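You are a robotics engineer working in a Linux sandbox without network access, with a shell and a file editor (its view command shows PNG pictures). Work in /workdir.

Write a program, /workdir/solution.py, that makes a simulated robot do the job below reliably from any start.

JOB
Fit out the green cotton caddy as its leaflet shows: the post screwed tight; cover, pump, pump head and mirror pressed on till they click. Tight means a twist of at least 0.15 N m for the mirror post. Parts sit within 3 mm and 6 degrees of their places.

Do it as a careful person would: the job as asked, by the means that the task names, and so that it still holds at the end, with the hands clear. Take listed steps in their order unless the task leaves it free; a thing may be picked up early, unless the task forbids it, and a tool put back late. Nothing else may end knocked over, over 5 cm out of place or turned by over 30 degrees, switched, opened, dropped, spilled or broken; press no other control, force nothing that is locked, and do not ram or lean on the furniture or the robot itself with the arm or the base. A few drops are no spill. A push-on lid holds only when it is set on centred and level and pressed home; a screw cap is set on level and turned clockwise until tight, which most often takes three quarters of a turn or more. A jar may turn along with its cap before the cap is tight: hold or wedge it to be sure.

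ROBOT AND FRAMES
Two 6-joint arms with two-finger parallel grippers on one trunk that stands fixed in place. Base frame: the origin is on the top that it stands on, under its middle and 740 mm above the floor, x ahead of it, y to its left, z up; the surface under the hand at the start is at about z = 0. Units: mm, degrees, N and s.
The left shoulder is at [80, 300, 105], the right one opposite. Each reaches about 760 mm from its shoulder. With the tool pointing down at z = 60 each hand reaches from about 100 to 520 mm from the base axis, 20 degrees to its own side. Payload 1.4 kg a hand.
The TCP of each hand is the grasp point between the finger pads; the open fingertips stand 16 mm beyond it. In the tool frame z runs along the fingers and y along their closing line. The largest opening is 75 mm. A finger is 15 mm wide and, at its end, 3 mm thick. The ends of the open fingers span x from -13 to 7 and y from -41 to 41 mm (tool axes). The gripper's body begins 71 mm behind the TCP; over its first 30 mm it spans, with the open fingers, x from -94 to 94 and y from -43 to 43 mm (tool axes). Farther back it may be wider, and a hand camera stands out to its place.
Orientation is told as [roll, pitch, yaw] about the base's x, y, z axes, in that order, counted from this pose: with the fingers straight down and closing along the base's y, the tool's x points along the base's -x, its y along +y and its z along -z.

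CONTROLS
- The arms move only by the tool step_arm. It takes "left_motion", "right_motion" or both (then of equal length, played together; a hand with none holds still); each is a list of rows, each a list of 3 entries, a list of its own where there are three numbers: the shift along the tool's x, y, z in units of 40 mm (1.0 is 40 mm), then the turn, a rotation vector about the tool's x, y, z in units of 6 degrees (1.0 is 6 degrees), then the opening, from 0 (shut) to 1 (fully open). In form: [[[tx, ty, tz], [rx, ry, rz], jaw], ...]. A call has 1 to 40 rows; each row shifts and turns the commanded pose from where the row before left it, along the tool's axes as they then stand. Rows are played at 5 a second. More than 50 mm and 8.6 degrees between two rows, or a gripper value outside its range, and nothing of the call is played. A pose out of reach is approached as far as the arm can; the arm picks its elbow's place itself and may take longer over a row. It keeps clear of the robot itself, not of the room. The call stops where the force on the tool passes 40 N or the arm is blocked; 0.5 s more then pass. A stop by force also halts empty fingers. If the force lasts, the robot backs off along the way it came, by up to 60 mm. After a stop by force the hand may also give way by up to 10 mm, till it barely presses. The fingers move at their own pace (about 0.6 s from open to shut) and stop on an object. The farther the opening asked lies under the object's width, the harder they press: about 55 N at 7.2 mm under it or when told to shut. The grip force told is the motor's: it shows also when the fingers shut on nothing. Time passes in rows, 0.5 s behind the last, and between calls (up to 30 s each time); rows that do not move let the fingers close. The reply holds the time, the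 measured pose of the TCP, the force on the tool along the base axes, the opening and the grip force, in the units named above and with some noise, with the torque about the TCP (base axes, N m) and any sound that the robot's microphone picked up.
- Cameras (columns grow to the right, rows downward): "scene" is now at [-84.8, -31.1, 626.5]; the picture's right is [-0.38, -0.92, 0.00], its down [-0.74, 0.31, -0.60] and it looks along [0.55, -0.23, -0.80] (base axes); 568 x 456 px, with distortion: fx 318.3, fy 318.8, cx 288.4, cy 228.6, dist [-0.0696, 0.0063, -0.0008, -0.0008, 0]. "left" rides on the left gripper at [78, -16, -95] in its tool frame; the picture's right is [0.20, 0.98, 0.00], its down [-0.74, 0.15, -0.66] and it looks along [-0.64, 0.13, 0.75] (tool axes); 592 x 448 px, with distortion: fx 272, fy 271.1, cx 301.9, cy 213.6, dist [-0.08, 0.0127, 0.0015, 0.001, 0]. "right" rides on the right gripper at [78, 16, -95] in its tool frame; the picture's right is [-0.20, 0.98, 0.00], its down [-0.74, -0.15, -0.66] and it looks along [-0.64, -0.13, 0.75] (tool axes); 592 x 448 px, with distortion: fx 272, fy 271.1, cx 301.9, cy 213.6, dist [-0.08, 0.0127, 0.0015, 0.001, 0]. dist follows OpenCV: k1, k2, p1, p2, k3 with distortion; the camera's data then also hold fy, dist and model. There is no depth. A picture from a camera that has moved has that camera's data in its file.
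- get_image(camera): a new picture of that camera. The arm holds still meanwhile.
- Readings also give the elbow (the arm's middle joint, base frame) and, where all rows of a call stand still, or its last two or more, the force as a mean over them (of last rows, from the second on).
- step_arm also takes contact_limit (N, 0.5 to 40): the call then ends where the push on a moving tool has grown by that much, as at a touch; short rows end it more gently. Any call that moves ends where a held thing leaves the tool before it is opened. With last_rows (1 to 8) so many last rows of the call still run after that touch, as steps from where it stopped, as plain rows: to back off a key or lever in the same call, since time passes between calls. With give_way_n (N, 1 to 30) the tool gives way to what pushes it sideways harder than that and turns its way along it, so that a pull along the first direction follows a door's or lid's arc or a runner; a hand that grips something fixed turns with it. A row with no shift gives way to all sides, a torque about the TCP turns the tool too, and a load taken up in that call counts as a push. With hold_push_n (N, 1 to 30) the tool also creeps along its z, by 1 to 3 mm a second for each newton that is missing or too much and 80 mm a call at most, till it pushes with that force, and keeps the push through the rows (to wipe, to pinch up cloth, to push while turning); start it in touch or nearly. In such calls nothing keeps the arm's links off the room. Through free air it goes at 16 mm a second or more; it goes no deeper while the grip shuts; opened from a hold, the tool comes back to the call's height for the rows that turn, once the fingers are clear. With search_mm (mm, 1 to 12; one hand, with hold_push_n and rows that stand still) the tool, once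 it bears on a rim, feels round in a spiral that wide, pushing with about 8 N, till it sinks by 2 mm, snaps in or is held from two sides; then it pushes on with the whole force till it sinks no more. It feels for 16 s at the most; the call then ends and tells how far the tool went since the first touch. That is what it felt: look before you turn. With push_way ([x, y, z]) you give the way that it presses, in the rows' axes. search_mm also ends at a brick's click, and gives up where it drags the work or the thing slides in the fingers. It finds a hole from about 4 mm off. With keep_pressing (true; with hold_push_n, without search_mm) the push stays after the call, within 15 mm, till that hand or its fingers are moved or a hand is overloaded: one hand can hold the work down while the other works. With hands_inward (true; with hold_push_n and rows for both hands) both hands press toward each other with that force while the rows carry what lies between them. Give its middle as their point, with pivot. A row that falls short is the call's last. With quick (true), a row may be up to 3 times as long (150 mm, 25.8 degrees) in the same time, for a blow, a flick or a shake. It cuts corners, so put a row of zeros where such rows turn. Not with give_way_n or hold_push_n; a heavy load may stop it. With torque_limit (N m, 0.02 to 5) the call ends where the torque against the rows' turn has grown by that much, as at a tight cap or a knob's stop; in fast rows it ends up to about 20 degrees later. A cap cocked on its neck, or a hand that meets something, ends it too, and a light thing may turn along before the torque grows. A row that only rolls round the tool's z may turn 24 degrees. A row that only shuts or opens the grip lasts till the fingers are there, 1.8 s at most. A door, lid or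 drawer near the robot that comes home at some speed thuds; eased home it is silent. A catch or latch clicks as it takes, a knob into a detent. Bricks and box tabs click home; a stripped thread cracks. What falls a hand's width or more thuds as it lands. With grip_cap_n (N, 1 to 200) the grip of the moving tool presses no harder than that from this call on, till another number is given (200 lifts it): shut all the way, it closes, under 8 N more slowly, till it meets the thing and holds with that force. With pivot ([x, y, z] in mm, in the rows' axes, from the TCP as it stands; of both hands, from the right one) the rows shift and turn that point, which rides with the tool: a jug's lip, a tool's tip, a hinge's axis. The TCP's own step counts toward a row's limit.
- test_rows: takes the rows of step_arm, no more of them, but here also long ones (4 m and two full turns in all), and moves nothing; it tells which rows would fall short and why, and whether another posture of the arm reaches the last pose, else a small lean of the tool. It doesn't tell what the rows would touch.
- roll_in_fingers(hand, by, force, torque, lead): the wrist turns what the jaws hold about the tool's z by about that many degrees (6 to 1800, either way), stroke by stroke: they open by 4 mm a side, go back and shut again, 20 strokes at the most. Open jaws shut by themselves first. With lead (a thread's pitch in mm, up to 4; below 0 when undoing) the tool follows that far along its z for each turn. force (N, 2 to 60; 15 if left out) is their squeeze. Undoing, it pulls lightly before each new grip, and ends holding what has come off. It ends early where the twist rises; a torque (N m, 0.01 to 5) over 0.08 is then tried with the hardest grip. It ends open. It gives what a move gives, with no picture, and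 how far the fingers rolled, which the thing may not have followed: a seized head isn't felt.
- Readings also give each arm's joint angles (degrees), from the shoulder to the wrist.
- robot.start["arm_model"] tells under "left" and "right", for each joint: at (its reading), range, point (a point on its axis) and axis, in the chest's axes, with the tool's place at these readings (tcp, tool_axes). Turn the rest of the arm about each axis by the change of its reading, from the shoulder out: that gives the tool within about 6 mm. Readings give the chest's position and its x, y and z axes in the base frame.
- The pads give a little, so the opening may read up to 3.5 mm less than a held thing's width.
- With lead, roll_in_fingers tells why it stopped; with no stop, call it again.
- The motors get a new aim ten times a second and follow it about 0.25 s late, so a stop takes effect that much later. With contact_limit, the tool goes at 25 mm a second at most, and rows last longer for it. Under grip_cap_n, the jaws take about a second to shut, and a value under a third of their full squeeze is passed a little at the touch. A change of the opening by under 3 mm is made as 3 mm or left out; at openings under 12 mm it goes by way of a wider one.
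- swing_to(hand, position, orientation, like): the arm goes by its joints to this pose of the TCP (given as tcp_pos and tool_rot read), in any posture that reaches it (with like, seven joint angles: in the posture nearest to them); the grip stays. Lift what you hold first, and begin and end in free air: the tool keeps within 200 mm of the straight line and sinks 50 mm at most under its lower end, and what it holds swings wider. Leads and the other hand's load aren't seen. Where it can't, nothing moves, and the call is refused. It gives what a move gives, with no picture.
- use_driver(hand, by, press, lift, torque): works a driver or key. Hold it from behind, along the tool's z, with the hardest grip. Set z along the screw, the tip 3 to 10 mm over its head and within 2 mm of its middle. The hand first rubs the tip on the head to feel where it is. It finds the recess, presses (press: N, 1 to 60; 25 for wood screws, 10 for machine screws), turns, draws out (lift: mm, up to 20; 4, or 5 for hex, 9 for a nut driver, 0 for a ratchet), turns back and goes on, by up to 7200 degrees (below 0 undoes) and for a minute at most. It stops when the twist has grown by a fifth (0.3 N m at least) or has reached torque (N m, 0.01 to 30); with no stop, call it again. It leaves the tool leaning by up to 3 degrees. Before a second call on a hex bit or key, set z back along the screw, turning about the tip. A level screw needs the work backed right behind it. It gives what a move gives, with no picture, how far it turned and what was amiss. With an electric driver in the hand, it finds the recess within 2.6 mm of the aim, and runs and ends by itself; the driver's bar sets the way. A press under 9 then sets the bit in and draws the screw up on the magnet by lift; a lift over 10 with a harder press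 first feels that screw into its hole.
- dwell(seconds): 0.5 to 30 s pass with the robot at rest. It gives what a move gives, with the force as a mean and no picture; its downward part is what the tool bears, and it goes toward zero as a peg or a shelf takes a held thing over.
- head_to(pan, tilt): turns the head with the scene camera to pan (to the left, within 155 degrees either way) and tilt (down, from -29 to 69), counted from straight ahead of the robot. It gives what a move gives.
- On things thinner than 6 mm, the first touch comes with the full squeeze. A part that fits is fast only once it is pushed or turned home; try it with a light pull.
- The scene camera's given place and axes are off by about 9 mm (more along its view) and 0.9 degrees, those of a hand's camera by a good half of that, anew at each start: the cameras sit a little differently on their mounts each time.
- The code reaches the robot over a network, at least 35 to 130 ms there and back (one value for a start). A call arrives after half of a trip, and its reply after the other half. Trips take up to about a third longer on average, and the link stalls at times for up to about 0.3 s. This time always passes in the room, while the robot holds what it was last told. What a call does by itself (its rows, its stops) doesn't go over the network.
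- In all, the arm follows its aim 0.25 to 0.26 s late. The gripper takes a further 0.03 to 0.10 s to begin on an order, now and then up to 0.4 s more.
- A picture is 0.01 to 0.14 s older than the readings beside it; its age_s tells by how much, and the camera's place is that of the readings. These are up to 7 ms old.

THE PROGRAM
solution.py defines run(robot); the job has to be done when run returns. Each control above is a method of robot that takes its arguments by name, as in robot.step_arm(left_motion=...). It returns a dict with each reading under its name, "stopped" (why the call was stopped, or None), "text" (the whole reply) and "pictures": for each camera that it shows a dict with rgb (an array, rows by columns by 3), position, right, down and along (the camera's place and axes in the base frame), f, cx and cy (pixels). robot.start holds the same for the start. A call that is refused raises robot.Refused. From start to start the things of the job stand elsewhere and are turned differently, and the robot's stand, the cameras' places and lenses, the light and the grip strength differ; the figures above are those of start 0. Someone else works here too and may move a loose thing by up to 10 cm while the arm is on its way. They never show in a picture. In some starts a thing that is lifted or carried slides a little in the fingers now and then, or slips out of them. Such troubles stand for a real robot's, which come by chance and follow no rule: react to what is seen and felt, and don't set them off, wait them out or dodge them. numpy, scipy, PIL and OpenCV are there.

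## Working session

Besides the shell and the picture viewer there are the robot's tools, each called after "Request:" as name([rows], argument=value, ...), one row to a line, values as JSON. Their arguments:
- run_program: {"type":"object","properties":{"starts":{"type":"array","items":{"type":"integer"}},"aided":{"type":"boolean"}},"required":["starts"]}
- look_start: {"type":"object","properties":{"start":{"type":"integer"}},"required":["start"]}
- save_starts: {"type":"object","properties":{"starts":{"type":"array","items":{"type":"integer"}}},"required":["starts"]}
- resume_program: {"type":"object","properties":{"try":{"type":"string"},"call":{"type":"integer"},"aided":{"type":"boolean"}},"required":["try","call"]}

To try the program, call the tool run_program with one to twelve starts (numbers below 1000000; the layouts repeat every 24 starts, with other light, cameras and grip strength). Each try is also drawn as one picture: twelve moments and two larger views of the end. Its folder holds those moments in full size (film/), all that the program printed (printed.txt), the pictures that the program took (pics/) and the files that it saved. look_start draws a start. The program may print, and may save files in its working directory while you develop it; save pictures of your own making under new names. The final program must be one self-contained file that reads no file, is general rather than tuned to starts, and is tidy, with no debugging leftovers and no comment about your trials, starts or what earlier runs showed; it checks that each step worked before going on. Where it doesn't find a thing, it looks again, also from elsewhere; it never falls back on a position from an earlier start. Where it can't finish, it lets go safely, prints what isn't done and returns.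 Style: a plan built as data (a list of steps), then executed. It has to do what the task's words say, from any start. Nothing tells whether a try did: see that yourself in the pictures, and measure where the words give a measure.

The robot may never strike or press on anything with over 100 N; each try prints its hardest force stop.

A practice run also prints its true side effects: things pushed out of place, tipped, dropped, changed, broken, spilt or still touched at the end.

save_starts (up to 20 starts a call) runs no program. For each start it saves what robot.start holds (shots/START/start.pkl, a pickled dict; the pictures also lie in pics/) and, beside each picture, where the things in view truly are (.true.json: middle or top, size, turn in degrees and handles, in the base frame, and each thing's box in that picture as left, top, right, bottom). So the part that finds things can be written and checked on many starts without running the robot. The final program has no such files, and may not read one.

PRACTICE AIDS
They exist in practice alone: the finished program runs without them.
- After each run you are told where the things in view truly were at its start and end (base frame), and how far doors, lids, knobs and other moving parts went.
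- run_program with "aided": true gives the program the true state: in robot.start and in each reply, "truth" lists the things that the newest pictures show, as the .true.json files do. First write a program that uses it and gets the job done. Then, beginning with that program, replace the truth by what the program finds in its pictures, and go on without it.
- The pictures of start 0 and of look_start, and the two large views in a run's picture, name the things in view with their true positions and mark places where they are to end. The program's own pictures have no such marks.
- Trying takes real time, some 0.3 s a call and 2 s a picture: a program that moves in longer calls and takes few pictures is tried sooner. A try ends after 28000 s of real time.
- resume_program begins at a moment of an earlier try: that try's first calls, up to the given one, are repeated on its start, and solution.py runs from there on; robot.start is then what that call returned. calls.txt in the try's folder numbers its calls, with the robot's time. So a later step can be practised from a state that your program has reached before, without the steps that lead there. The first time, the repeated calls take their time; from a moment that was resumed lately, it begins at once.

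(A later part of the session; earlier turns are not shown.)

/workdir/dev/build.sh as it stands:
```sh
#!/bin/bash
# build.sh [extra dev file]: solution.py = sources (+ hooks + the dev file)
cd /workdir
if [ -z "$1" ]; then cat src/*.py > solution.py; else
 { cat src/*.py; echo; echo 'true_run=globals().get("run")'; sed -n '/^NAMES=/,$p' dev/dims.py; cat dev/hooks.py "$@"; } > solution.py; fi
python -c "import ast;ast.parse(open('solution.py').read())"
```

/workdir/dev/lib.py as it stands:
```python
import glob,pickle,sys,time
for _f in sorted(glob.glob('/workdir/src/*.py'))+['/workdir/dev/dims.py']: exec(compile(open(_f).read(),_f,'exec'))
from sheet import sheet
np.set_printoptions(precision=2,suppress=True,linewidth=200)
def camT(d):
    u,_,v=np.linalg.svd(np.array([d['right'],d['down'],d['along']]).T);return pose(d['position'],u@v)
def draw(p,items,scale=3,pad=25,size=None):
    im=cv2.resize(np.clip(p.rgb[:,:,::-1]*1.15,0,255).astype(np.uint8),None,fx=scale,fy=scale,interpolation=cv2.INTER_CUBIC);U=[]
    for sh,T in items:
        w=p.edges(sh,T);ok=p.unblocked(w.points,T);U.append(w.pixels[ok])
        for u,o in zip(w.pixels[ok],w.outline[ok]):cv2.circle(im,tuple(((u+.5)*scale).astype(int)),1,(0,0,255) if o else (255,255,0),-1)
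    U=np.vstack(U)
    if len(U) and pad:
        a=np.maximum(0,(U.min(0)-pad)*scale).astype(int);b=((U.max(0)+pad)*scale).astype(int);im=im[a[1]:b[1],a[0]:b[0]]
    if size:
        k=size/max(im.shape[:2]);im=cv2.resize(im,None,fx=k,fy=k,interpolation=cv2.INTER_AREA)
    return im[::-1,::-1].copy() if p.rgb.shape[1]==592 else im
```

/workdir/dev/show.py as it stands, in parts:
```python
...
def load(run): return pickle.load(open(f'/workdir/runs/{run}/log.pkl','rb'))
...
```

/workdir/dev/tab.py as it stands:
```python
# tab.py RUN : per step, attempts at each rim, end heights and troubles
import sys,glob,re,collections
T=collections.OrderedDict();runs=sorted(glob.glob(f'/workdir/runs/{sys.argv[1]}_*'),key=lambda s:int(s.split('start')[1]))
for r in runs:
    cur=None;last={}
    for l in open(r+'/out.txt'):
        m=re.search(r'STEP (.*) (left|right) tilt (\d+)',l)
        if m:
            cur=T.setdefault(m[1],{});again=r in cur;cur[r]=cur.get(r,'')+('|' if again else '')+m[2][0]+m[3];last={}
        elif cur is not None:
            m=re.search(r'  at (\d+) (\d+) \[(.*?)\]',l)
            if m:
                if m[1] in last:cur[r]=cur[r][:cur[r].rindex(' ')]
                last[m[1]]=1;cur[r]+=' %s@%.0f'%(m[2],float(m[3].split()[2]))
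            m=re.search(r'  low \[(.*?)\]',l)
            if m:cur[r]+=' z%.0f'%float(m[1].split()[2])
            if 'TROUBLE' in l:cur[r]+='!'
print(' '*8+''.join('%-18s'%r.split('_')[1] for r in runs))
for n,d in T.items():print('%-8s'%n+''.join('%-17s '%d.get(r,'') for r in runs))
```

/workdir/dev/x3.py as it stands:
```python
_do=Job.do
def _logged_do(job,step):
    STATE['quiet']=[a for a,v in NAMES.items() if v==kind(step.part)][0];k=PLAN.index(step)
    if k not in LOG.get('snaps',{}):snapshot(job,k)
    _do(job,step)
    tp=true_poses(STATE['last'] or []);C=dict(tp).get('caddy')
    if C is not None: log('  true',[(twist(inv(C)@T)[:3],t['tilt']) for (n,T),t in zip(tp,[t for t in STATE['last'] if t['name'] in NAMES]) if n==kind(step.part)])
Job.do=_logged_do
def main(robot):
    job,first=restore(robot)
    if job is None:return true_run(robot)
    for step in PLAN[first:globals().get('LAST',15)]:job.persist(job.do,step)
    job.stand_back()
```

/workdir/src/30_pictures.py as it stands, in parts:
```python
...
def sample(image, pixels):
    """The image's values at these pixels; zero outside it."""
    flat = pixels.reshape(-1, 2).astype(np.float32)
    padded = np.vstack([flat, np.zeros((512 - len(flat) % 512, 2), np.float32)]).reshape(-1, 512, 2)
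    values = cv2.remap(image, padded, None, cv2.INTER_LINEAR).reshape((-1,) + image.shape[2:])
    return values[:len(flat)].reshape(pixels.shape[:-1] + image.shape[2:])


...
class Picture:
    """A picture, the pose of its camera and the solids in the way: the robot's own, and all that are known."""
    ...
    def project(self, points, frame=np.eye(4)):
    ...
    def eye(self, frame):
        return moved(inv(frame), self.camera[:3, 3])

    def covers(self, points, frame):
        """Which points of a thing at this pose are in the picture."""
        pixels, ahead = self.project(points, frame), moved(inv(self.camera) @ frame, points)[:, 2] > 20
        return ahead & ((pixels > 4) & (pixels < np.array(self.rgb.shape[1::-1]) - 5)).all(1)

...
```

```bash
cd /workdir; grep -h "TRUTH\|TROUBLE\|SAYS\|real s\|DRAG\|drag\|END\|Error" runs/023_start0/out.txt | grep -v "heard: snap" | cut -c1-170
```

```text
[92 215] DRAG [30.4  1.4  0.   0.   0.   5. ] left 38.42961422990866
[99 234]   drag 4 [ -9.1 -32.5  -0. ] [ 0.  -0.4  2.4] [32.6  5.  -7.   0.8 -0.3  4.6]
[100 235]   drag 7 [  1.9 -10.2  -0. ] [-2.8 14.8 -3. ] [ 9.3 -3.1 -4.3  0.2  2.3 -0.6]
[101 236]   drag 10 [-0.9 -0.6 -0. ] [-4.  15.1 -5.7] [ 0.3  0.8 -2.9 -0.6  0.1 -0.5]
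[108 249]    TRUTH caddy base [257.0, -157.0, 16.0] -> [255.0, -190.0, 16.0] yaw -97.0 tilt 0
[108 249] END [2.1 2.1 0.  0.  0.  0.5]
[108 249] DRAG [ 13.6 -50.6   0.    0.    0.  -15.5] left 29.99869695218154
[115 279]   drag 4 [-44.7  -2.    0. ] [ 3.2 -7.   1.7] [ 18.8  40.7  -1.1  -2.4   0.2 -15.1]
[116 280]   drag 7 [-3.1 -3.6  0. ] [ 8.6 -9.2 -0.8] [ 4.5  1.5 -0.3 -0.2  0.3 -2.6]
[122 292]    TRUTH caddy base [255.0, -190.0, 16.0] -> [210.0, -194.0, 16.0] yaw -109.0 tilt 0
[122 292] END [-8.7  4.4  0.   0.   0.   2.9]
[122 292] DRAG [-47.4  34.    0.    0.    0.    7.1] left 36.84343686305957
[126 317]    TRUTH caddy base [210.0, -194.0, 16.0] -> [298.0, -209.0, 16.0] yaw -94.0 tilt 0
    job.first_poses['caddy']=T;job.drag_caddy_back();log('END',twist(inv(T)@job.room.poses['caddy']))
  File "solution.py", line 1627, in drag_caddy_back
[126 317] real s 73
```

```bash
cd /workdir/dev; python - <<'E'
from show import *
L=load('022_start0')
for f in L['fits']:
    if 589<=f['n']<=593 and f['name']=='pads':print(f['n'],f['match'][0][:3,3],np.round(f['match'][1:],2))
print([p['n'] for p in L['pics'] if 588<p['n']<600])
E
python show.py 022_start0 593:pads 597
```

```text
593 [281.4  -81.51   0.  ] [ 0.83  1.    0.   17.    0.42]
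593 [ 473.77 -258.92    0.  ] [ 0.54  0.69  0.01 35.    1.  ]
593 [278.82 -81.11   0.  ] [ 0.68  1.    0.   17.    0.42]
593 [ 254.48 -146.79    0.  ] [0.28 0.   0.   7.   0.17]
593 [266.8  271.12   0.  ] [ 0.49  0.95  0.01 39.    1.  ]
593 [284.12 273.5    0.  ] [ 0.45  0.98  0.   38.    1.  ]
[593, 597]
```

View /workdir/v/s.png

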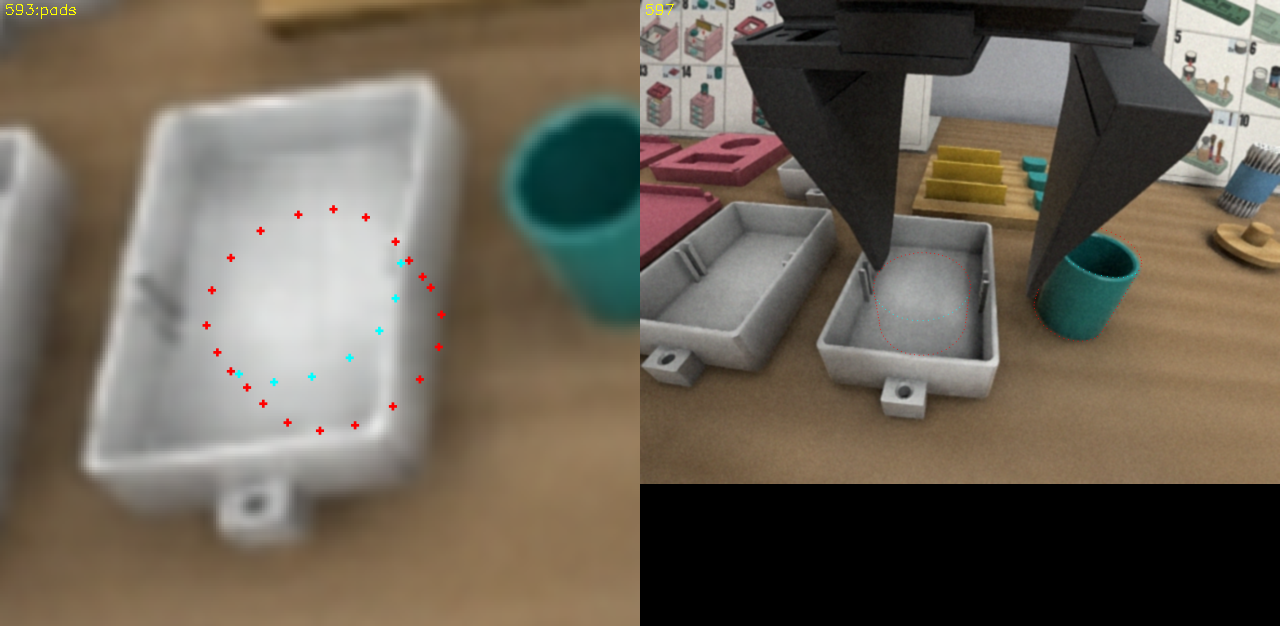

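```bash
cd /workdir; rm -rf src_016 src_020; cp -r src src_024; dev/build.sh dev/x3.py; df -h /workdir | tail -1; du -sh runs
```

```text
/dev/vda        252G  6.7G   75G   9% /
4.7G	runs
```

Request:
run_program(starts=[24,25,26,27,28,29,30,31,32,33,34,35], aided=true)

```text
start 24: the program ran to its end; ended at 1076 s after 1008 calls; force stops 0; side effects: none; picture: runs/024_start24/film.png
truly, at the start (base frame, mm): caddy base middle [257.0, -157.0, 16.0], turned -101.0 degrees; ring dish middle [370.0, -285.0, 7.0], turned -92.0 degrees; pad tube middle [263.0, 45.0, 39.0], turned -94.0 degrees; bud pot middle [414.0, -132.0, 20.0], turned -55.0 degrees; toner bottle middle [484.0, 115.0, 35.0], turned -83.0 degrees; cotton pad stack middle [222.0, 144.0, 15.0], turned -63.0 degrees; cotton pad stack middle [377.0, 137.0, 15.0], turned -98.0 degrees; cotton bud bundle middle [477.0, -35.0, 36.0], turned -128.0 degrees; tube lid middle [388.0, 21.0, 14.0], turned -83.0 degrees; face brush middle [313.0, -406.0, 78.0], turned -105.0 degrees; cream spatula middle [361.0, -419.0, 68.0], turned -15.0 degrees; mirror post middle [373.0, -213.0, 49.0], turned -81.0 degrees; toner pump middle [264.0, -392.0, 39.0], turned -105.0 degrees; bud cover middle [465.0, -240.0, 27.0], turned -98.0 degrees; pump head middle [479.0, -308.0, 11.0], turned -89.0 degrees; swivel mirror middle [416.0, -434.0, 84.0], turned -105.0 degrees
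truly, at the end (base frame, mm): caddy base middle [257.0, -158.0, 16.0], turned -101.0 degrees; ring dish middle [249.0, -257.0, 26.0], turned -53.0 degrees; pad tube middle [276.0, -63.0, 44.0], turned -101.0 degrees; bud pot middle [263.0, -130.0, 25.0], turned -41.0 degrees; toner bottle middle [250.0, -190.0, 40.0], turned 169.0 degrees; cotton pad stack middle [276.0, -62.0, 54.0], turned -81.0 degrees; cotton pad stack middle [274.0, -64.0, 24.0], turned -123.0 degrees; cotton bud bundle middle [262.0, -129.0, 45.0], turned -121.0 degrees; tube lid middle [275.0, -63.0, 90.0], turned -101.0 degrees; face brush middle [214.0, -230.0, 57.0], turned -44.0 degrees; cream spatula middle [207.0, -263.0, 47.0], turned 78.0 degrees; mirror post middle [250.0, -257.0, 71.0], turned -28.0 degrees; toner pump middle [250.0, -190.0, 58.0], turned -66.0 degrees; bud cover middle [263.0, -130.0, 62.0], turned -52.0 degrees; pump head middle [250.0, -190.0, 94.0], turned -58.0 degrees; swivel mirror middle [250.0, -257.0, 151.0], turned -101.0 degrees
Trying again: the hand does not get down to the bundle.

start 25: the program ran to its end; ended at 1090 s after 878 calls; force stops 0; side effects: none; picture: runs/024_start25/film.png
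truly, at the start (base frame, mm): caddy base middle [268.0, -146.0, 16.0], turned -95.0 degrees; ring dish middle [368.0, -337.0, 7.0], turned -83.0 degrees; pad tube middle [293.0, 38.0, 39.0], turned -87.0 degrees; bud pot middle [387.0, -163.0, 20.0], turned -79.0 degrees; toner bottle middle [443.0, 108.0, 35.0], turned -112.0 degrees; cotton pad stack middle [206.0, 106.0, 15.0], turned -102.0 degrees; cotton pad stack middle [362.0, 133.0, 15.0], turned -96.0 degrees; cotton bud bundle middle [467.0, -122.0, 36.0], turned -94.0 degrees; tube lid middle [370.0, 48.0, 14.0], turned -88.0 degrees; cream spatula middle [293.0, -422.0, 68.0], turned -6.0 degrees; mirror post middle [275.0, -341.0, 49.0], turned -83.0 degrees; bud cover middle [398.0, -249.0, 27.0], turned -63.0 degrees; pump head middle [474.0, -347.0, 11.0], turned -97.0 degrees; swivel mirror middle [350.0, -429.0, 84.0], turned -96.0 degrees; drawer divider middle [411.0, 276.0, 17.0], turned -90.0 degrees; drawer divider middle [455.0, 276.0, 17.0], turned -90.0 degrees
truly, at the end (base frame, mm): caddy base middle [268.0, -146.0, 16.0], turned -95.0 degrees; ring dish middle [272.0, -245.0, 25.0], turned -110.0 degrees; pad tube middle [275.0, -50.0, 44.0], turned -93.0 degrees; bud pot middle [270.0, -117.0, 25.0], turned -63.0 degrees; toner bottle middle [265.0, -179.0, 40.0], turned 174.0 degrees; cotton pad stack middle [276.0, -50.0, 54.0], turned -124.0 degrees; cotton pad stack middle [276.0, -49.0, 24.0], turned -121.0 degrees; cotton bud bundle middle [268.0, -118.0, 45.0], turned -64.0 degrees; tube lid middle [275.0, -50.0, 90.0], turned -107.0 degrees; face brush middle [233.0, -222.0, 57.0], turned -31.0 degrees; cream spatula middle [230.0, -257.0, 47.0], turned 85.0 degrees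; mirror post middle [273.0, -246.0, 71.0], turned -20.0 degrees; toner pump middle [265.0, -179.0, 58.0], turned 71.0 degrees; bud cover middle [270.0, -117.0, 62.0], turned -49.0 degrees; pump head middle [265.0, -179.0, 94.0], turned -63.0 degrees; swivel mirror middle [273.0, -246.0, 151.0], turned -95.0 degrees

start 26: the program ran to its end; ended at 1051 s after 717 calls; force stops 0; side effects: none; picture: runs/024_start26/film.png
truly, at the start (base frame, mm): caddy base middle [281.0, -55.0, 16.0], turned -87.0 degrees; ring dish middle [383.0, -45.0, 7.0], turned -94.0 degrees; pad tube middle [156.0, 36.0, 39.0], turned -68.0 degrees; bud pot middle [296.0, 129.0, 20.0], turned -93.0 degrees; toner bottle middle [532.0, 135.0, 35.0], turned -88.0 degrees; cotton pad stack middle [191.0, 202.0, 15.0], turned -88.0 degrees; cotton pad stack middle [455.0, 211.0, 15.0], turned -106.0 degrees; cotton bud bundle middle [454.0, 141.0, 36.0], turned -96.0 degrees; tube lid middle [392.0, 62.0, 14.0], turned -100.0 degrees; face brush middle [284.0, -344.0, 78.0], turned -99.0 degrees; cream spatula middle [334.0, -352.0, 68.0], turned -9.0 degrees; mirror post middle [182.0, -185.0, 49.0], turned -111.0 degrees; toner pump middle [235.0, -336.0, 39.0], turned -99.0 degrees; bud cover middle [457.0, -151.0, 27.0], turned -102.0 degrees; pump head middle [376.0, -148.0, 11.0], turned -72.0 degrees; swivel mirror middle [390.0, -361.0, 84.0], turned -99.0 degrees
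truly, at the end (base frame, mm): caddy base middle [281.0, -56.0, 16.0], turned -87.0 degrees; ring dish middle [299.0, -155.0, 26.0], turned -101.0 degrees; pad tube middle [275.0, 41.0, 44.0], turned -49.0 degrees; bud pot middle [279.0, -28.0, 25.0], turned -113.0 degrees; toner bottle middle [282.0, -90.0, 40.0], turned -177.0 degrees; cotton pad stack middle [276.0, 42.0, 24.0], turned -147.0 degrees; cotton pad stack middle [275.0, 41.0, 54.0], turned 177.0 degrees; cotton bud bundle middle [278.0, -28.0, 45.0], turned -129.0 degrees; tube lid middle [275.0, 40.0, 90.0], turned -98.0 degrees; face brush middle [256.0, -136.0, 57.0], turned -36.0 degrees; cream spatula middle [258.0, -171.0, 47.0], turned 93.0 degrees; mirror post middle [298.0, -154.0, 71.0], turned -52.0 degrees; toner pump middle [282.0, -90.0, 58.0], turned -48.0 degrees; bud cover middle [279.0, -28.0, 62.0], turned -59.0 degrees; pump head middle [282.0, -90.0, 94.0], turned -85.0 degrees; swivel mirror middle [298.0, -154.0, 151.0], turned -87.0 degrees

start 27: the program ran to its end; ended at 1249 s after 1935 calls; force stops 0; side effects: none; picture: runs/024_start27/film.png
truly, at the start (base frame, mm): caddy base middle [237.0, -49.0, 16.0], turned -83.0 degrees; ring dish middle [376.0, -159.0, 7.0], turned -88.0 degrees; pad tube middle [300.0, 147.0, 39.0], turned -96.0 degrees; bud pot middle [461.0, 9.0, 20.0], turned -109.0 degrees; toner bottle middle [514.0, 163.0, 35.0], turned -128.0 degrees; cotton pad stack middle [188.0, 221.0, 15.0], turned -119.0 degrees; cotton pad stack middle [358.0, 230.0, 15.0], turned -95.0 degrees; cotton bud bundle middle [470.0, 92.0, 36.0], turned -90.0 degrees; tube lid middle [391.0, 96.0, 14.0], turned -79.0 degrees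; face brush middle [291.0, -337.0, 78.0], turned -83.0 degrees; cream spatula middle [341.0, -331.0, 68.0], turned 7.0 degrees; mirror post middle [317.0, -247.0, 49.0], turned -70.0 degrees; toner pump middle [241.0, -343.0, 39.0], turned -83.0 degrees; bud cover middle [469.0, -152.0, 27.0], turned -94.0 degrees; pump head middle [458.0, -268.0, 11.0], turned -93.0 degrees; swivel mirror middle [397.0, -324.0, 84.0], turned -83.0 degrees
truly, at the end (base frame, mm): caddy base middle [237.0, -50.0, 16.0], turned -83.0 degrees; ring dish middle [261.0, -147.0, 26.0], turned -74.0 degrees; pad tube middle [224.0, 47.0, 44.0], turned -121.0 degrees; bud pot middle [233.0, -22.0, 25.0], turned -121.0 degrees; toner bottle middle [240.0, -84.0, 40.0], turned -173.0 degrees; cotton pad stack middle [223.0, 47.0, 54.0], turned 170.0 degrees; cotton pad stack middle [223.0, 47.0, 24.0], turned -145.0 degrees; cotton bud bundle middle [232.0, -21.0, 45.0], turned -125.0 degrees; tube lid middle [224.0, 46.0, 90.0], turned -116.0 degrees; face brush middle [219.0, -132.0, 57.0], turned -27.0 degrees; cream spatula middle [223.0, -167.0, 47.0], turned 97.0 degrees; mirror post middle [262.0, -146.0, 71.0], turned 16.0 degrees; toner pump middle [240.0, -84.0, 58.0], turned -49.0 degrees; bud cover middle [233.0, -22.0, 62.0], turned -41.0 degrees; pump head middle [240.0, -84.0, 94.0], turned -31.0 degrees; swivel mirror middle [262.0, -146.0, 151.0], turned -83.0 degrees
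Trying again: the lid has been moved.

start 28: the program ran to its end; ended at 1102 s after 1706 calls; force stops 0; side effects: none; picture: runs/024_start28/film.png
truly, at the start (base frame, mm): caddy base middle [250.0, -53.0, 16.0], turned -96.0 degrees; ring dish middle [356.0, -188.0, 7.0], turned -74.0 degrees; pad tube middle [287.0, 139.0, 39.0], turned -96.0 degrees; bud pot middle [435.0, 3.0, 20.0], turned -111.0 degrees; toner bottle middle [454.0, 149.0, 35.0], turned -111.0 degrees; cotton pad stack middle [253.0, 223.0, 15.0], turned -86.0 degrees; cotton pad stack middle [373.0, 214.0, 15.0], turned -79.0 degrees; cotton bud bundle middle [474.0, 82.0, 36.0], turned -96.0 degrees; tube lid middle [370.0, 123.0, 14.0], turned -97.0 degrees; face brush middle [327.0, -323.0, 78.0], turned -108.0 degrees; cream spatula middle [375.0, -338.0, 68.0], turned -18.0 degrees; mirror post middle [285.0, -223.0, 49.0], turned -77.0 degrees; toner pump middle [279.0, -308.0, 39.0], turned -108.0 degrees; bud cover middle [440.0, -148.0, 27.0], turned -73.0 degrees; pump head middle [473.0, -238.0, 11.0], turned -86.0 degrees; swivel mirror middle [429.0, -355.0, 84.0], turned -108.0 degrees
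truly, at the end (base frame, mm): caddy base middle [250.0, -53.0, 16.0], turned -96.0 degrees; ring dish middle [251.0, -153.0, 26.0], turned -26.0 degrees; pad tube middle [260.0, 43.0, 44.0], turned -113.0 degrees; bud pot middle [252.0, -25.0, 25.0], turned -132.0 degrees; toner bottle middle [245.0, -87.0, 40.0], turned 174.0 degrees; cotton pad stack middle [260.0, 43.0, 24.0], turned -117.0 degrees; cotton pad stack middle [259.0, 43.0, 54.0], turned -118.0 degrees; cotton bud bundle middle [251.0, -25.0, 45.0], turned -129.0 degrees; tube lid middle [259.0, 43.0, 90.0], turned -120.0 degrees; face brush middle [213.0, -128.0, 57.0], turned -50.0 degrees; cream spatula middle [209.0, -162.0, 47.0], turned 84.0 degrees; mirror post middle [252.0, -153.0, 71.0], turned 3.0 degrees; toner pump middle [245.0, -87.0, 58.0], turned -39.0 degrees; bud cover middle [252.0, -25.0, 62.0], turned -38.0 degrees; pump head middle [245.0, -87.0, 94.0], turned -28.0 degrees; swivel mirror middle [252.0, -153.0, 151.0], turned -96.0 degrees

start 29: the program ran to its end; ended at 1141 s after 1484 calls; force stops 0; side effects: none; picture: runs/024_start29/film.png
truly, at the start (base frame, mm): caddy base middle [264.0, -140.0, 16.0], turned -91.0 degrees; ring dish middle [361.0, -227.0, 7.0], turned -92.0 degrees; pad tube middle [299.0, 47.0, 39.0], turned -95.0 degrees; bud pot middle [439.0, -174.0, 20.0], turned -86.0 degrees; toner bottle middle [438.0, 103.0, 35.0], turned -96.0 degrees; cotton pad stack middle [260.0, 128.0, 15.0], turned -116.0 degrees; cotton pad stack middle [469.0, -14.0, 15.0], turned -88.0 degrees; cotton bud bundle middle [465.0, -91.0, 36.0], turned -93.0 degrees; tube lid middle [389.0, 1.0, 14.0], turned -78.0 degrees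; face brush middle [313.0, -447.0, 78.0], turned -87.0 degrees; cream spatula middle [363.0, -445.0, 68.0], turned 3.0 degrees; mirror post middle [296.0, -355.0, 49.0], turned -122.0 degrees; bud cover middle [374.0, -301.0, 27.0], turned -96.0 degrees; pump head middle [452.0, -359.0, 11.0], turned -88.0 degrees; swivel mirror middle [420.0, -442.0, 84.0], turned -87.0 degrees; drawer divider middle [411.0, 276.0, 17.0], turned -90.0 degrees
truly, at the end (base frame, mm): caddy base middle [264.0, -140.0, 16.0], turned -91.0 degrees; ring dish middle [275.0, -240.0, 26.0], turned -136.0 degrees; pad tube middle [265.0, -43.0, 44.0], turned -107.0 degrees; bud pot middle [264.0, -113.0, 25.0], turned -47.0 degrees; toner bottle middle [263.0, -175.0, 40.0], turned -91.0 degrees; cotton pad stack middle [264.0, -42.0, 24.0], turned -134.0 degrees; cotton pad stack middle [264.0, -43.0, 54.0], turned -87.0 degrees; cotton bud bundle middle [264.0, -114.0, 45.0], turned -63.0 degrees; tube lid middle [264.0, -43.0, 90.0], turned -96.0 degrees; face brush middle [234.0, -218.0, 57.0], turned -15.0 degrees; cream spatula middle [234.0, -253.0, 47.0], turned 89.0 degrees; mirror post middle [275.0, -239.0, 71.0], turned -48.0 degrees; toner pump middle [263.0, -175.0, 58.0], turned -61.0 degrees; bud cover middle [264.0, -113.0, 62.0], turned -51.0 degrees; pump head middle [263.0, -175.0, 94.0], turned -62.0 degrees; swivel mirror middle [275.0, -239.0, 151.0], turned -91.0 degrees
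Trying again: the lid has been moved.
Trying again: the hand does not get down to the pads 2.

start 30: the program ran to its end; ended at 1270 s after 2077 calls; force stops 0; side effects: none; picture: runs/024_start30/film.png
truly, at the start (base frame, mm): caddy base middle [248.0, -52.0, 16.0], turned -96.0 degrees; ring dish middle [420.0, -61.0, 7.0], turned -115.0 degrees; pad tube middle [251.0, 140.0, 39.0], turned -86.0 degrees; bud pot middle [366.0, 41.0, 20.0], turned -76.0 degrees; toner bottle middle [501.0, 185.0, 35.0], turned -67.0 degrees; cotton pad stack middle [150.0, 216.0, 15.0], turned -102.0 degrees; cotton pad stack middle [402.0, 221.0, 15.0], turned -106.0 degrees; cotton bud bundle middle [454.0, 101.0, 36.0], turned -68.0 degrees; tube lid middle [329.0, 142.0, 14.0], turned -84.0 degrees; face brush middle [320.0, -340.0, 78.0], turned -95.0 degrees; cream spatula middle [370.0, -345.0, 68.0], turned -5.0 degrees; mirror post middle [184.0, -247.0, 49.0], turned -103.0 degrees; toner pump middle [270.0, -336.0, 39.0], turned -95.0 degrees; bud cover middle [380.0, -230.0, 27.0], turned -81.0 degrees; pump head middle [424.0, -160.0, 11.0], turned -87.0 degrees; swivel mirror middle [426.0, -350.0, 84.0], turned -95.0 degrees
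truly, at the end (base frame, mm): caddy base middle [248.0, -52.0, 16.0], turned -96.0 degrees; ring dish middle [251.0, -152.0, 26.0], turned -110.0 degrees; pad tube middle [257.0, 44.0, 44.0], turned -98.0 degrees; bud pot middle [250.0, -24.0, 25.0], turned -96.0 degrees; toner bottle middle [244.0, -86.0, 40.0], turned 174.0 degrees; cotton pad stack middle [258.0, 45.0, 54.0], turned -49.0 degrees; cotton pad stack middle [257.0, 44.0, 24.0], turned -144.0 degrees; cotton bud bundle middle [249.0, -23.0, 45.0], turned -101.0 degrees; tube lid middle [256.0, 45.0, 90.0], turned -106.0 degrees; face brush middle [212.0, -128.0, 57.0], turned -36.0 degrees; cream spatula middle [208.0, -163.0, 47.0], turned 84.0 degrees; mirror post middle [251.0, -152.0, 71.0], turned 23.0 degrees; toner pump middle [244.0, -86.0, 58.0], turned -35.0 degrees; bud cover middle [250.0, -24.0, 62.0], turned -37.0 degrees; pump head middle [244.0, -86.0, 94.0], turned -58.0 degrees; swivel mirror middle [251.0, -152.0, 151.0], turned -95.0 degrees
Trying again: the left arm was stopped on its way.

start 31: the program ran to its end; ended at 1058 s after 728 calls; force stops 0; side effects: none; picture: runs/024_start31/film.png
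truly, at the start (base frame, mm): caddy base middle [280.0, -47.0, 16.0], turned -93.0 degrees; ring dish middle [385.0, -96.0, 7.0], turned -119.0 degrees; pad tube middle [201.0, 173.0, 39.0], turned -59.0 degrees; bud pot middle [440.0, -2.0, 20.0], turned -96.0 degrees; toner bottle middle [478.0, 171.0, 35.0], turned -71.0 degrees; cotton pad stack middle [295.0, 228.0, 15.0], turned -71.0 degrees; cotton pad stack middle [379.0, 225.0, 15.0], turned -64.0 degrees; cotton bud bundle middle [488.0, 81.0, 36.0], turned -101.0 degrees; tube lid middle [387.0, 109.0, 14.0], turned -124.0 degrees; face brush middle [378.0, -303.0, 78.0], turned -108.0 degrees; cream spatula middle [425.0, -319.0, 68.0], turned -18.0 degrees; mirror post middle [174.0, -223.0, 49.0], turned -109.0 degrees; toner pump middle [330.0, -288.0, 39.0], turned -108.0 degrees; bud cover middle [472.0, -105.0, 27.0], turned -87.0 degrees; pump head middle [381.0, -191.0, 11.0], turned -115.0 degrees; swivel mirror middle [480.0, -336.0, 84.0], turned -108.0 degrees
truly, at the end (base frame, mm): caddy base middle [280.0, -48.0, 16.0], turned -94.0 degrees; ring dish middle [286.0, -148.0, 26.0], turned -102.0 degrees; pad tube middle [285.0, 49.0, 44.0], turned -65.0 degrees; bud pot middle [281.0, -20.0, 25.0], turned -82.0 degrees; toner bottle middle [277.0, -82.0, 40.0], turned 176.0 degrees; cotton pad stack middle [285.0, 49.0, 54.0], turned -104.0 degrees; cotton pad stack middle [285.0, 48.0, 24.0], turned -100.0 degrees; cotton bud bundle middle [280.0, -21.0, 45.0], turned -130.0 degrees; tube lid middle [284.0, 48.0, 90.0], turned -143.0 degrees; face brush middle [247.0, -125.0, 57.0], turned -62.0 degrees; cream spatula middle [245.0, -160.0, 47.0], turned 86.0 degrees; mirror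 post middle [287.0, -147.0, 71.0], turned -94.0 degrees; toner pump middle [277.0, -82.0, 58.0], turned -49.0 degrees; bud cover middle [281.0, -20.0, 62.0], turned -60.0 degrees; pump head middle [277.0, -82.0, 94.0], turned -89.0 degrees; swivel mirror middle [287.0, -147.0, 151.0], turned -94.0 degrees

start 32: the program ran to its end; ended at 1078 s after 962 calls; force stops 0; side effects: none; picture: runs/024_start32/film.png
truly, at the start (base frame, mm): caddy base middle [237.0, -57.0, 16.0], turned -112.0 degrees; ring dish middle [392.0, -71.0, 7.0], turned -95.0 degrees; pad tube middle [186.0, 138.0, 39.0], turned -67.0 degrees; bud pot middle [379.0, 54.0, 20.0], turned -87.0 degrees; toner bottle middle [479.0, 223.0, 35.0], turned -113.0 degrees; cotton pad stack middle [235.0, 220.0, 15.0], turned -92.0 degrees; cotton pad stack middle [409.0, 145.0, 15.0], turned -104.0 degrees; cotton bud bundle middle [466.0, 77.0, 36.0], turned -93.0 degrees; tube lid middle [288.0, 136.0, 14.0], turned -88.0 degrees; face brush middle [371.0, -329.0, 78.0], turned -70.0 degrees; cream spatula middle [418.0, -312.0, 68.0], turned 20.0 degrees; mirror post middle [250.0, -256.0, 49.0], turned -88.0 degrees; toner pump middle [324.0, -346.0, 39.0], turned -70.0 degrees; bud cover middle [469.0, -61.0, 27.0], turned -94.0 degrees; pump head middle [420.0, -138.0, 11.0], turned -122.0 degrees; swivel mirror middle [471.0, -293.0, 84.0], turned -70.0 degrees
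truly, at the end (base frame, mm): caddy base middle [237.0, -57.0, 16.0], turned -112.0 degrees; ring dish middle [211.0, -153.0, 26.0], turned -73.0 degrees; pad tube middle [273.0, 33.0, 44.0], turned -67.0 degrees; bud pot middle [247.0, -32.0, 25.0], turned -94.0 degrees; toner bottle middle [223.0, -89.0, 40.0], turned 158.0 degrees; cotton pad stack middle [273.0, 33.0, 24.0], turned -117.0 degrees; cotton pad stack middle [273.0, 33.0, 54.0], turned -115.0 degrees; cotton bud bundle middle [246.0, -31.0, 45.0], turned -123.0 degrees; tube lid middle [273.0, 33.0, 90.0], turned -118.0 degrees; face brush middle [181.0, -120.0, 57.0], turned -13.0 degrees; cream spatula middle [168.0, -152.0, 47.0], turned 67.0 degrees; mirror post middle [211.0, -154.0, 71.0], turned 2.0 degrees; toner pump middle [223.0, -89.0, 58.0], turned -41.0 degrees; bud cover middle [247.0, -32.0, 62.0], turned -71.0 degrees; pump head middle [223.0, -89.0, 94.0], turned -96.0 degrees; swivel mirror middle [211.0, -154.0, 151.0], turned -112.0 degrees
Trying again: the bottle has been moved.

start 33: the program ran to its end; ended at 1119 s after 808 calls; force stops 0; side effects: none; picture: runs/024_start33/film.png
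truly, at the start (base frame, mm): caddy base middle [289.0, -153.0, 16.0], turned -88.0 degrees; ring dish middle [323.0, -340.0, 7.0], turned -97.0 degrees; pad tube middle [286.0, 49.0, 39.0], turned -88.0 degrees; bud pot middle [451.0, -154.0, 20.0], turned -85.0 degrees; toner bottle middle [452.0, 73.0, 35.0], turned -102.0 degrees; cotton pad stack middle [214.0, 132.0, 15.0], turned -61.0 degrees; cotton pad stack middle [343.0, 137.0, 15.0], turned -99.0 degrees; cotton bud bundle middle [472.0, -50.0, 36.0], turned -85.0 degrees; tube lid middle [373.0, 40.0, 14.0], turned -85.0 degrees; cream spatula middle [300.0, -434.0, 68.0], turned 6.0 degrees; mirror post middle [226.0, -340.0, 49.0], turned -65.0 degrees; bud cover middle [457.0, -229.0, 27.0], turned -93.0 degrees; pump head middle [408.0, -320.0, 11.0], turned -57.0 degrees; swivel mirror middle [356.0, -428.0, 84.0], turned -84.0 degrees; drawer divider middle [411.0, 276.0, 17.0], turned -90.0 degrees; drawer divider middle [455.0, 276.0, 17.0], turned -90.0 degrees
truly, at the end (base frame, mm): caddy base middle [289.0, -153.0, 16.0], turned -88.0 degrees; ring dish middle [305.0, -252.0, 26.0], turned -123.0 degrees; pad tube middle [286.0, -57.0, 44.0], turned -98.0 degrees; bud pot middle [288.0, -125.0, 25.0], turned -88.0 degrees; toner bottle middle [290.0, -187.0, 40.0], turned -179.0 degrees; cotton pad stack middle [287.0, -57.0, 24.0], turned -84.0 degrees; cotton pad stack middle [287.0, -58.0, 54.0], turned -127.0 degrees; cotton bud bundle middle [286.0, -125.0, 45.0], turned -65.0 degrees; tube lid middle [287.0, -57.0, 90.0], turned -104.0 degrees; face brush middle [263.0, -233.0, 57.0], turned -3.0 degrees; cream spatula middle [264.0, -268.0, 47.0], turned 91.0 degrees;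 mirror post middle [305.0, -252.0, 71.0], turned 26.0 degrees; toner pump middle [290.0, -187.0, 58.0], turned -61.0 degrees; bud cover middle [288.0, -125.0, 62.0], turned -52.0 degrees; pump head middle [290.0, -187.0, 94.0], turned -44.0 degrees; swivel mirror middle [305.0, -252.0, 151.0], turned -89.0 degrees
Trying again: the right arm was stopped on its way.

start 34: the program ran to its end; ended at 299 s after 107 calls; force stops 0; side effects: none; picture: runs/024_start34/film.png
truly, at the start (base frame, mm): caddy base middle [265.0, -53.0, 16.0], turned -85.0 degrees; ring dish middle [378.0, -96.0, 7.0], turned -89.0 degrees; pad tube middle [226.0, 140.0, 39.0], turned -70.0 degrees; bud pot middle [458.0, -42.0, 20.0], turned -80.0 degrees; toner bottle middle [485.0, 185.0, 35.0], turned -89.0 degrees; cotton pad stack middle [230.0, 244.0, 15.0], turned -82.0 degrees; cotton pad stack middle [318.0, 150.0, 15.0], turned -64.0 degrees; cotton bud bundle middle [413.0, 117.0, 36.0], turned -109.0 degrees; tube lid middle [373.0, 5.0, 14.0], turned -81.0 degrees; face brush middle [364.0, -311.0, 78.0], turned -104.0 degrees; cream spatula middle [412.0, -323.0, 68.0], turned -14.0 degrees; mirror post middle [198.0, -241.0, 49.0], turned -84.0 degrees; toner pump middle [315.0, -300.0, 39.0], turned -104.0 degrees; bud cover middle [468.0, -140.0, 27.0], turned -83.0 degrees; pump head middle [417.0, -220.0, 11.0], turned -79.0 degrees; swivel mirror middle [468.0, -336.0, 84.0], turned -104.0 degrees
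truly, at the end (base frame, mm): caddy base middle [265.0, -53.0, 16.0], turned -85.0 degrees; ring dish middle [378.0, -96.0, 7.0], turned -89.0 degrees; pad tube middle [226.0, 140.0, 39.0], turned -70.0 degrees; bud pot middle [458.0, -42.0, 20.0], turned -80.0 degrees; toner bottle middle [485.0, 185.0, 35.0], turned -89.0 degrees; cotton pad stack middle [230.0, 244.0, 15.0], turned -82.0 degrees; cotton pad stack middle [318.0, 150.0, 15.0], turned -64.0 degrees; cotton bud bundle middle [413.0, 117.0, 36.0], turned -109.0 degrees; tube lid middle [373.0, 5.0, 14.0], turned -81.0 degrees; face brush middle [364.0, -311.0, 78.0], turned -104.0 degrees; cream spatula middle [412.0, -323.0, 68.0], turned -14.0 degrees; mirror post middle [198.0, -241.0, 49.0], turned -84.0 degrees; toner pump middle [315.0, -300.0, 39.0], turned -104.0 degrees; bud cover middle [468.0, -140.0, 27.0], turned -83.0 degrees; pump head middle [417.0, -220.0, 11.0], turned -79.0 degrees; swivel mirror middle [468.0, -336.0, 84.0], turned -104.0 degrees
Trying again: the table is not in the picture.
Trying again: the table is not in the picture.
Trying again: the table is not in the picture.
Trying again: the table is not in the picture.
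Trying again: the table is not in the picture.
Not fitted: dish, post, pot, bottle, tube, pads 1, pads 2, bundle, pump, cover, head, lid, spatula, brush, mirror (the table is not in the picture).

start 35: the program ran to its end; ended at 1029 s after 805 calls; force stops 0; side effects: none; picture: runs/024_start35/film.png
truly, at the start (base frame, mm): caddy base middle [263.0, -58.0, 16.0], turned -96.0 degrees; ring dish middle [443.0, -67.0, 7.0], turned -60.0 degrees; pad tube middle [195.0, 141.0, 39.0], turned -99.0 degrees; bud pot middle [394.0, 39.0, 20.0], turned -90.0 degrees; toner bottle middle [449.0, 214.0, 35.0], turned -94.0 degrees; cotton pad stack middle [216.0, 260.0, 15.0], turned -103.0 degrees; cotton pad stack middle [367.0, 222.0, 15.0], turned -77.0 degrees; cotton bud bundle middle [472.0, 21.0, 36.0], turned -73.0 degrees; tube lid middle [369.0, 142.0, 14.0], turned -91.0 degrees; face brush middle [321.0, -326.0, 78.0], turned -109.0 degrees; cream spatula middle [368.0, -342.0, 68.0], turned -19.0 degrees; mirror post middle [239.0, -225.0, 49.0], turned -91.0 degrees; toner pump middle [274.0, -309.0, 39.0], turned -109.0 degrees; bud cover middle [382.0, -152.0, 27.0], turned -103.0 degrees; pump head middle [474.0, -200.0, 11.0], turned -99.0 degrees; swivel mirror middle [422.0, -361.0, 84.0], turned -109.0 degrees
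truly, at the end (base frame, mm): caddy base middle [263.0, -59.0, 16.0], turned -97.0 degrees; ring dish middle [265.0, -158.0, 26.0], turned -28.0 degrees; pad tube middle [275.0, 37.0, 44.0], turned -100.0 degrees; bud pot middle [266.0, -31.0, 25.0], turned -124.0 degrees; toner bottle middle [259.0, -92.0, 40.0], turned 173.0 degrees; cotton pad stack middle [275.0, 38.0, 24.0], turned -89.0 degrees; cotton pad stack middle [275.0, 38.0, 54.0], turned -109.0 degrees; cotton bud bundle middle [266.0, -31.0, 45.0], turned -96.0 degrees; tube lid middle [276.0, 37.0, 90.0], turned -113.0 degrees; face brush middle [226.0, -134.0, 57.0], turned -58.0 degrees; cream spatula middle [223.0, -169.0, 47.0], turned 83.0 degrees; mirror post middle [265.0, -158.0, 71.0], turned -10.0 degrees; toner pump middle [259.0, -92.0, 58.0], turned -43.0 degrees; bud cover middle [266.0, -31.0, 62.0], turned -89.0 degrees; pump head middle [259.0, -92.0, 94.0], turned -66.0 degrees; swivel mirror middle [265.0, -158.0, 151.0], turned -96.0 degrees
Trying again: the pads 1 has been moved.
```

```bash
cd /workdir; python dev/tab.py 024 | cut -c1-230; cat > dev/tr.py <<'E'
# tr.py RUN [n]: troubles with the lines before them
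import sys,glob
n=int(sys.argv[2]) if len(sys.argv)>2 else 2
for r in sorted(glob.glob(f'/workdir/runs/{sys.argv[1]}_*'),key=lambda s:int(s.split('start')[1])):
    L=[l.rstrip() for l in open(r+'/out.txt')];c=0
    for i,l in enumerate(L):
        if 'TROUBLE' in l and c<3:
            c+=1;print('==',r.split('/')[-1]);print('\n'.join(x[:230] for x in L[max(0,i-(1 if 'moved' in l else n)):i+1]))
E
python dev/tr.py 024 4
```

```text
        start24           start25           start26           start27           start28           start29           start30           start31           start32           start33           start34           start35           
dish    r5 1@6 z0         r0 1@4 z-1        r5 1@7 z0         r5 1@5 z0         r5 1@6 z-1        r5 1@6 z-0        r5 3@5 z0         r10 5@7 z-0       r10 1@5 z-0       r0 1@5 z0                           r5 1@6 z-0        
post    r0 1@4 z4         r0 2@4 z4         r0 1@4 z4         r0 1@4 z3         r0 1@4 z4         r0 1@4 z4         r0 2@4 z5         r0 1@4 z4         r0 1@5 z5         r0 2@5 z5                           r0 1@4 z4         
pot     r5 1@4 z-0        r5 1@7 z-0        l5 1@8 z0         l10 1@7 z0        l10 1@6 z0        r10 1@5 z-1       l5 1@7 z0         r10 1@8 z-0       l5 1@4 z-1        r5!|r10 1@5 z-0                     l5 1@5 z0         
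bottle  l25 1@4 z-1       l25 1@6 z-1       l15 1@2 z-0       l15 1@5 z-0       l20 2@6 z-1       l25 1@7 z-0       l15 1@5 z-0       l15 2@8 z-1       l10!|l20 1@5 z-1  r30 1@5 z-1                         l15 2@5 z-1       
tube    r10 1@6 z0        r10 1@5 z0        l10 1@7 z0        l10 1@6 z0        l10 1@6 z0        r10!|l5 1@5 z1    l10 1@5 z-0       l10 1@6 z0        l10 1@4 z0        l10 1@6 z1                          l10 1@6 z0        
pads 1  l10 1@68          l10 1@68          l5 1@68           l5!|l5 1@70       l5 1@68           l10 1@67          l5 1@66           l5 1@67           l5 1@67           r5 1@67                             l5!|l5 1@66       
pads 2  l10 1@36          r5 1@37           l0 1@41           l5 1@38           l5 1@37           r15!|r15 1@36     l5!|l5 1@40       l5 1@37           l5 1@37           l10 1@38                            l5 1@37           
bundle  r15!|r15 1@30 z0  r10 1@29 z0       l10 1@30 z0       l10 1@30 z-0      l10 1@28 z0       r10 1@27 z-0      l10 1@30 z-0      l15 1@27 z1       l10 1@28 z-0      r15 1@30 z-1                        l15 1@29 z1       
pump    r15 1@45 1@6 z0   r0 1@45 1@5 z-0   r30 1@46 2@8 z0   r20 1@44 1@4 z-0  r15 1@44 2@4 z0   r15 1@44 2@3 z0   r15 1@46 1@5 z1   r15 1@44 1@6 z0   r15 1@43 1@4 z1   r15 1@46 1@5 z-1                    r15 1@43 1@3 z0   
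cover   r10 1@38 1@2 z-0  r10 1@40 1@2 z-1  r10 1@42 1@5 z0   r10 1@39 1@4 z0   r10 1@41 1@3 z-1  r10 1@38 1@2 z-1  r10 1@39 1@3 z-0  r10 1@39 1@5 z-1  r10 1@39 1@3 z-0  r10 1@40 1@2 z-1                    r10 1@38 1@1 z-1  
head    r10 1@6 z-1       r15 1@6 z-0       r5 3@6 z0         r5 1@6 z-0        r10 1@6 z-0       r5 1@6 z-1        r10 1@6 z-1       r10 1@6 z-1       r10 1@5 z-1       r10 1@6 z-1                         r10 1@5 z-0       
lid     l10 1@0 z-0       l10 1@0 z-1       l5 1@0 z0         l5 1@1 z-0        l5 1@-0 z-0       l10 1@2 z0        l5 1@2 z0         l5 1@-0 z-1       l5 1@0 z-1        l10 1@1 z1                          l5 1@0 z-0        
spatula r10 1@9 z-0       r10 1@10 z0       r10 1@11 z2       r10 1@8 z-0       r10 1@9 z1        r10 1@8 z0        r10 1@9 z-0       r10 1@10 z0       r5 1@7 z-1        r10 1@8 z-0                         r10 1@8 z0        
brush   r10 1@8 z-0       r10 1@9 z-1       r10 1@12 z2       r10 2@9 z0        r10 1@8 z0        r10 1@9 z-0       r10 1@9 z1        r10 1@8 z1        r10 1@8 z0        r10 1@9 z-0                         r10 1@7 z0        
mirror  r10 1@2 z1        r10 1@3 z1        r10 2@6 z2        r10 1@4 z2        r15 1@4 z2        r10 1@4 z1        r10 1@3 z1        r10 1@3 z2        r15 1@4 z2        r10 1@4 z2                          r15 1@3 z2        
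== 024_start24
[388 718]   part bundle [ 1.5 -0.1  0.   0.   0.   0. ] [0.45, 0.49, 0.0, 262.0, 1.0]
[388 718]   grasp off [ 1.4  0.7  3.5 -0.   0.6  0. ]
[390 719]   part bundle [ 0.6 -1.3 -0.1  0.   0.   0. ] [0.47, 0.52, 0.0, 246.0, 1.0]
[390 719]   grasp off [-3.5  0.5 -7.  -0.  -0.2 -0.1]
[390 719] TROUBLE the hand does not get down to the bundle
== 024_start27
[345 704]   WATCH lid [0.15, 0.07, 1.0, 60.0, 1.0]
[345 704] TROUBLE the lid has been moved
== 024_start29
[306 599]   WATCH lid [0.28, 0.07, 0.31, 53.0, 0.93]
[306 599] TROUBLE the lid has been moved
== 024_start29
[375 732]   part pads 2 [ 0.5  0.6 -0.8  0.   0.   0. ] [0.57, 0.86, 0.0, 176.0, 1.0]
[375 732]   grasp off [ 3.2 -0.3  2.1 -0.   0.6  0.1]
[377 733]   part pads 2 [-0.8  0.1 -1.1  0.   0.   0. ] [0.75, 0.89, 0.0, 130.0, 0.76]
[377 733]   grasp off [-4.7 -1.6 -5.2  0.3 -0.5  0.1]
[377 733] TROUBLE the hand does not get down to the pads 2
== 024_start30
[362 757]   part pads 2 [ 0.5 -2.  -0.4  0.   0.   0. ] [0.74, 0.89, 0.0, 144.0, 1.0]
[362 757]  replan pads 2 left tilt 5 cost 4.9
[364 775]   part pads 2 [-0.6 -0.4 -0.6  0.   0.   0. ] [0.78, 0.96, 0.0, 154.0, 1.0]
[365 777]    SAYS step_arm None left hand out of reach, approached as far as the arm can: row 4 (row 4: the arm would meet the robot's body; short by 5.0 mm and 0.0 degrees)
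[365 777] TROUBLE the left arm was stopped on its way
== 024_start32
[261 541]   WATCH bottle [0.2, 0.22, 0.76, 69.0, 1.0]
[261 541] TROUBLE the bottle has been moved
== 024_start33
[246 515]   grasp off [-0.2 -0.3  3.9 -0.2  0.1 -0.1]
[249 519]   width 52.9 24.9
[251 520]   held [-0.2 -0.  -0.   0.  -0.4 -0. ] [0.64, 0.51] wide [-0.2 -0.  -0.   0.  -0.4 -0. ] 0.64 52.9
[252 523]    SAYS step_arm stopped in row 6 (right hand): the held thing left the tool; the commanded pose is now the measured one stopped in row 6 (right hand): the held thing left the tool; the commanded pose is now the measured
[252 523] TROUBLE the right arm was stopped on its way
== 024_start34
[8 12] SURVEY missing [] cadd 0 leaf -1 rack -1 pump 1 brus 1 spat 2 mirr 2 dish 1 post 1 pot 1 bott 2 tube 2 pads 2 pads 3 bund 1 cove 2 head 3 lid 1 cup -1
[51 122] right misfits [1.  2.6 0.8 0.7 0.7 0.5 0.8 0.6 0.8 0.8]
[51 122]   fingers [ 0.6 -0.4 -0.4 -0.   0.  -0. ] [0.46, 0.81, 0.02, 212.0, 1.0]
[55 133] TROUBLE the table is not in the picture
== 024_start34
[51 122] right misfits [1.  2.6 0.8 0.7 0.7 0.5 0.8 0.6 0.8 0.8]
[51 122]   fingers [ 0.6 -0.4 -0.4 -0.   0.  -0. ] [0.46, 0.81, 0.02, 212.0, 1.0]
[55 133] TROUBLE the table is not in the picture
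[60 141] SURVEY missing [] cadd 0 leaf -1 rack -1 pump 1 brus 1 spat 2 mirr 2 dish 1 post 1 pot 1 bott 2 tube 2 pads 3 pads 2 bund 1 cove 2 head 3 lid 1 cup -1
[64 166] TROUBLE the table is not in the picture
== 024_start34
[55 133] TROUBLE the table is not in the picture
[60 141] SURVEY missing [] cadd 0 leaf -1 rack -1 pump 1 brus 1 spat 2 mirr 2 dish 1 post 1 pot 1 bott 2 tube 2 pads 3 pads 2 bund 1 cove 2 head 3 lid 1 cup -1
[64 166] TROUBLE the table is not in the picture
[69 174] SURVEY missing [] cadd 0 leaf -1 rack -1 pump 1 brus 1 spat 2 mirr 2 dish 1 post 1 pot 1 bott 2 tube 2 pads 2 pads 4 bund 1 cove 2 head 3 lid 1 cup -1
[73 199] TROUBLE the table is not in the picture
== 024_start35
[324 604]   WATCH pads 1 [0.16, 0.24, 0.7, 30.0, 1.0]
[324 604] TROUBLE the pads 1 has been moved
```

```bash
cd /workdir/dev; cat > g1.py <<'E'
from show import *
import sys
rows=[]
for run in sorted(glob.glob('/workdir/runs/024_*')+glob.glob('/workdir/runs/020_*')):
    L=load(run.split('/')[-1]);D={}
    for P in L['pics'][:60]:
        d=dict(P['data'],rgb=cv2.imdecode(P['data']['rgb'],1));p=Picture.__new__(Picture);p.data=d;p.camera=camT(d)
        spots=np.mgrid[140:500:6,-400:240:6,0:1].reshape(3,-1).T
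        spots=spots[p.covers(spots,np.eye(4))] if setattr(p,'rgb',d['rgb'].astype(np.float32)) is None else 0
        c=sample(p.rgb,p.project(spots))+1;r,g,b=c.T;w=(r>1.12*g)&(g>1.08*b)&(r<1.7*g)&(g<1.9*b)
        w2=(r>1.25*b)&(r>g)&(r<3*b)
        if w2.sum()>20:
            m=np.median(c[w2],0);D.setdefault((d['f']),[]).append((m[0]/m[1],m[1]/m[2],w.sum(),w2.sum(),len(c)))
    print(run[-8:],' | '.join('%.2f %.2f n %d %d'%(*np.median(v,0)[:2],np.min(v,0)[2],np.min(v,0)[3]) for v in D.values()))
E
python g1.py; python show.py 024_start34 55 64
```

```text
_start12 1.24 1.40 n 3951 4146 | 1.15 1.37 n 269 272
_start13 1.27 1.37 n 4214 4357 | 1.23 1.34 n 338 338
_start14 1.26 1.42 n 4475 4690 | 1.26 1.40 n 964 989
_start15 1.18 1.36 n 3796 4061 | 1.19 1.35 n 770 801
_start16 1.20 1.37 n 3494 3747 | 1.21 1.34 n 375 1087
_start17 1.19 1.39 n 3762 4020 | 1.19 1.41 n 4 32
_start18 1.21 1.40 n 3744 3969 | 1.16 1.35 n 442 451
_start19 1.20 1.33 n 4374 4627 | 1.17 1.36 n 249 252
0_start2 1.22 1.37 n 3471 3678 | 1.20 1.36 n 21 21
0_start3 1.24 1.42 n 3885 4045 | 1.24 1.40 n 488 493
0_start4 1.27 1.46 n 4566 4813 | 1.21 1.47 n 833 840
0_start8 1.28 1.47 n 4327 4598 | 1.28 1.46 n 1387 1559
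_start24 1.18 1.34 n 4135 4488 | 1.24 1.38 n 293 306
_start25 1.18 1.37 n 4370 4750 | 1.23 1.43 n 866 897
_start26 1.22 1.33 n 3766 3962 | 1.22 1.31 n 23 23
_start27 1.23 1.35 n 3858 4013 | 1.23 1.36 n 541 558
_start28 1.21 1.37 n 4390 4659 | 1.14 1.34 n 522 853
_start29 1.22 1.34 n 4309 4479 | 1.19 1.35 n 997 1069
_start30 1.16 1.34 n 3354 3879 | 1.19 1.38 n 145 145
_start31 1.20 1.36 n 3551 3766 | 1.24 1.42 n 285 284
_start32 1.22 1.34 n 4125 4295 | 1.24 1.39 n 25 25
_start33 1.16 1.30 n 3763 4010 | 1.23 1.35 n 1172 1203
_start34 1.19 1.33 n 4863 5088 | 1.21 1.40 n 370 2624
_start35 1.21 1.40 n 4168 4436 | 1.24 1.41 n 428 428
```

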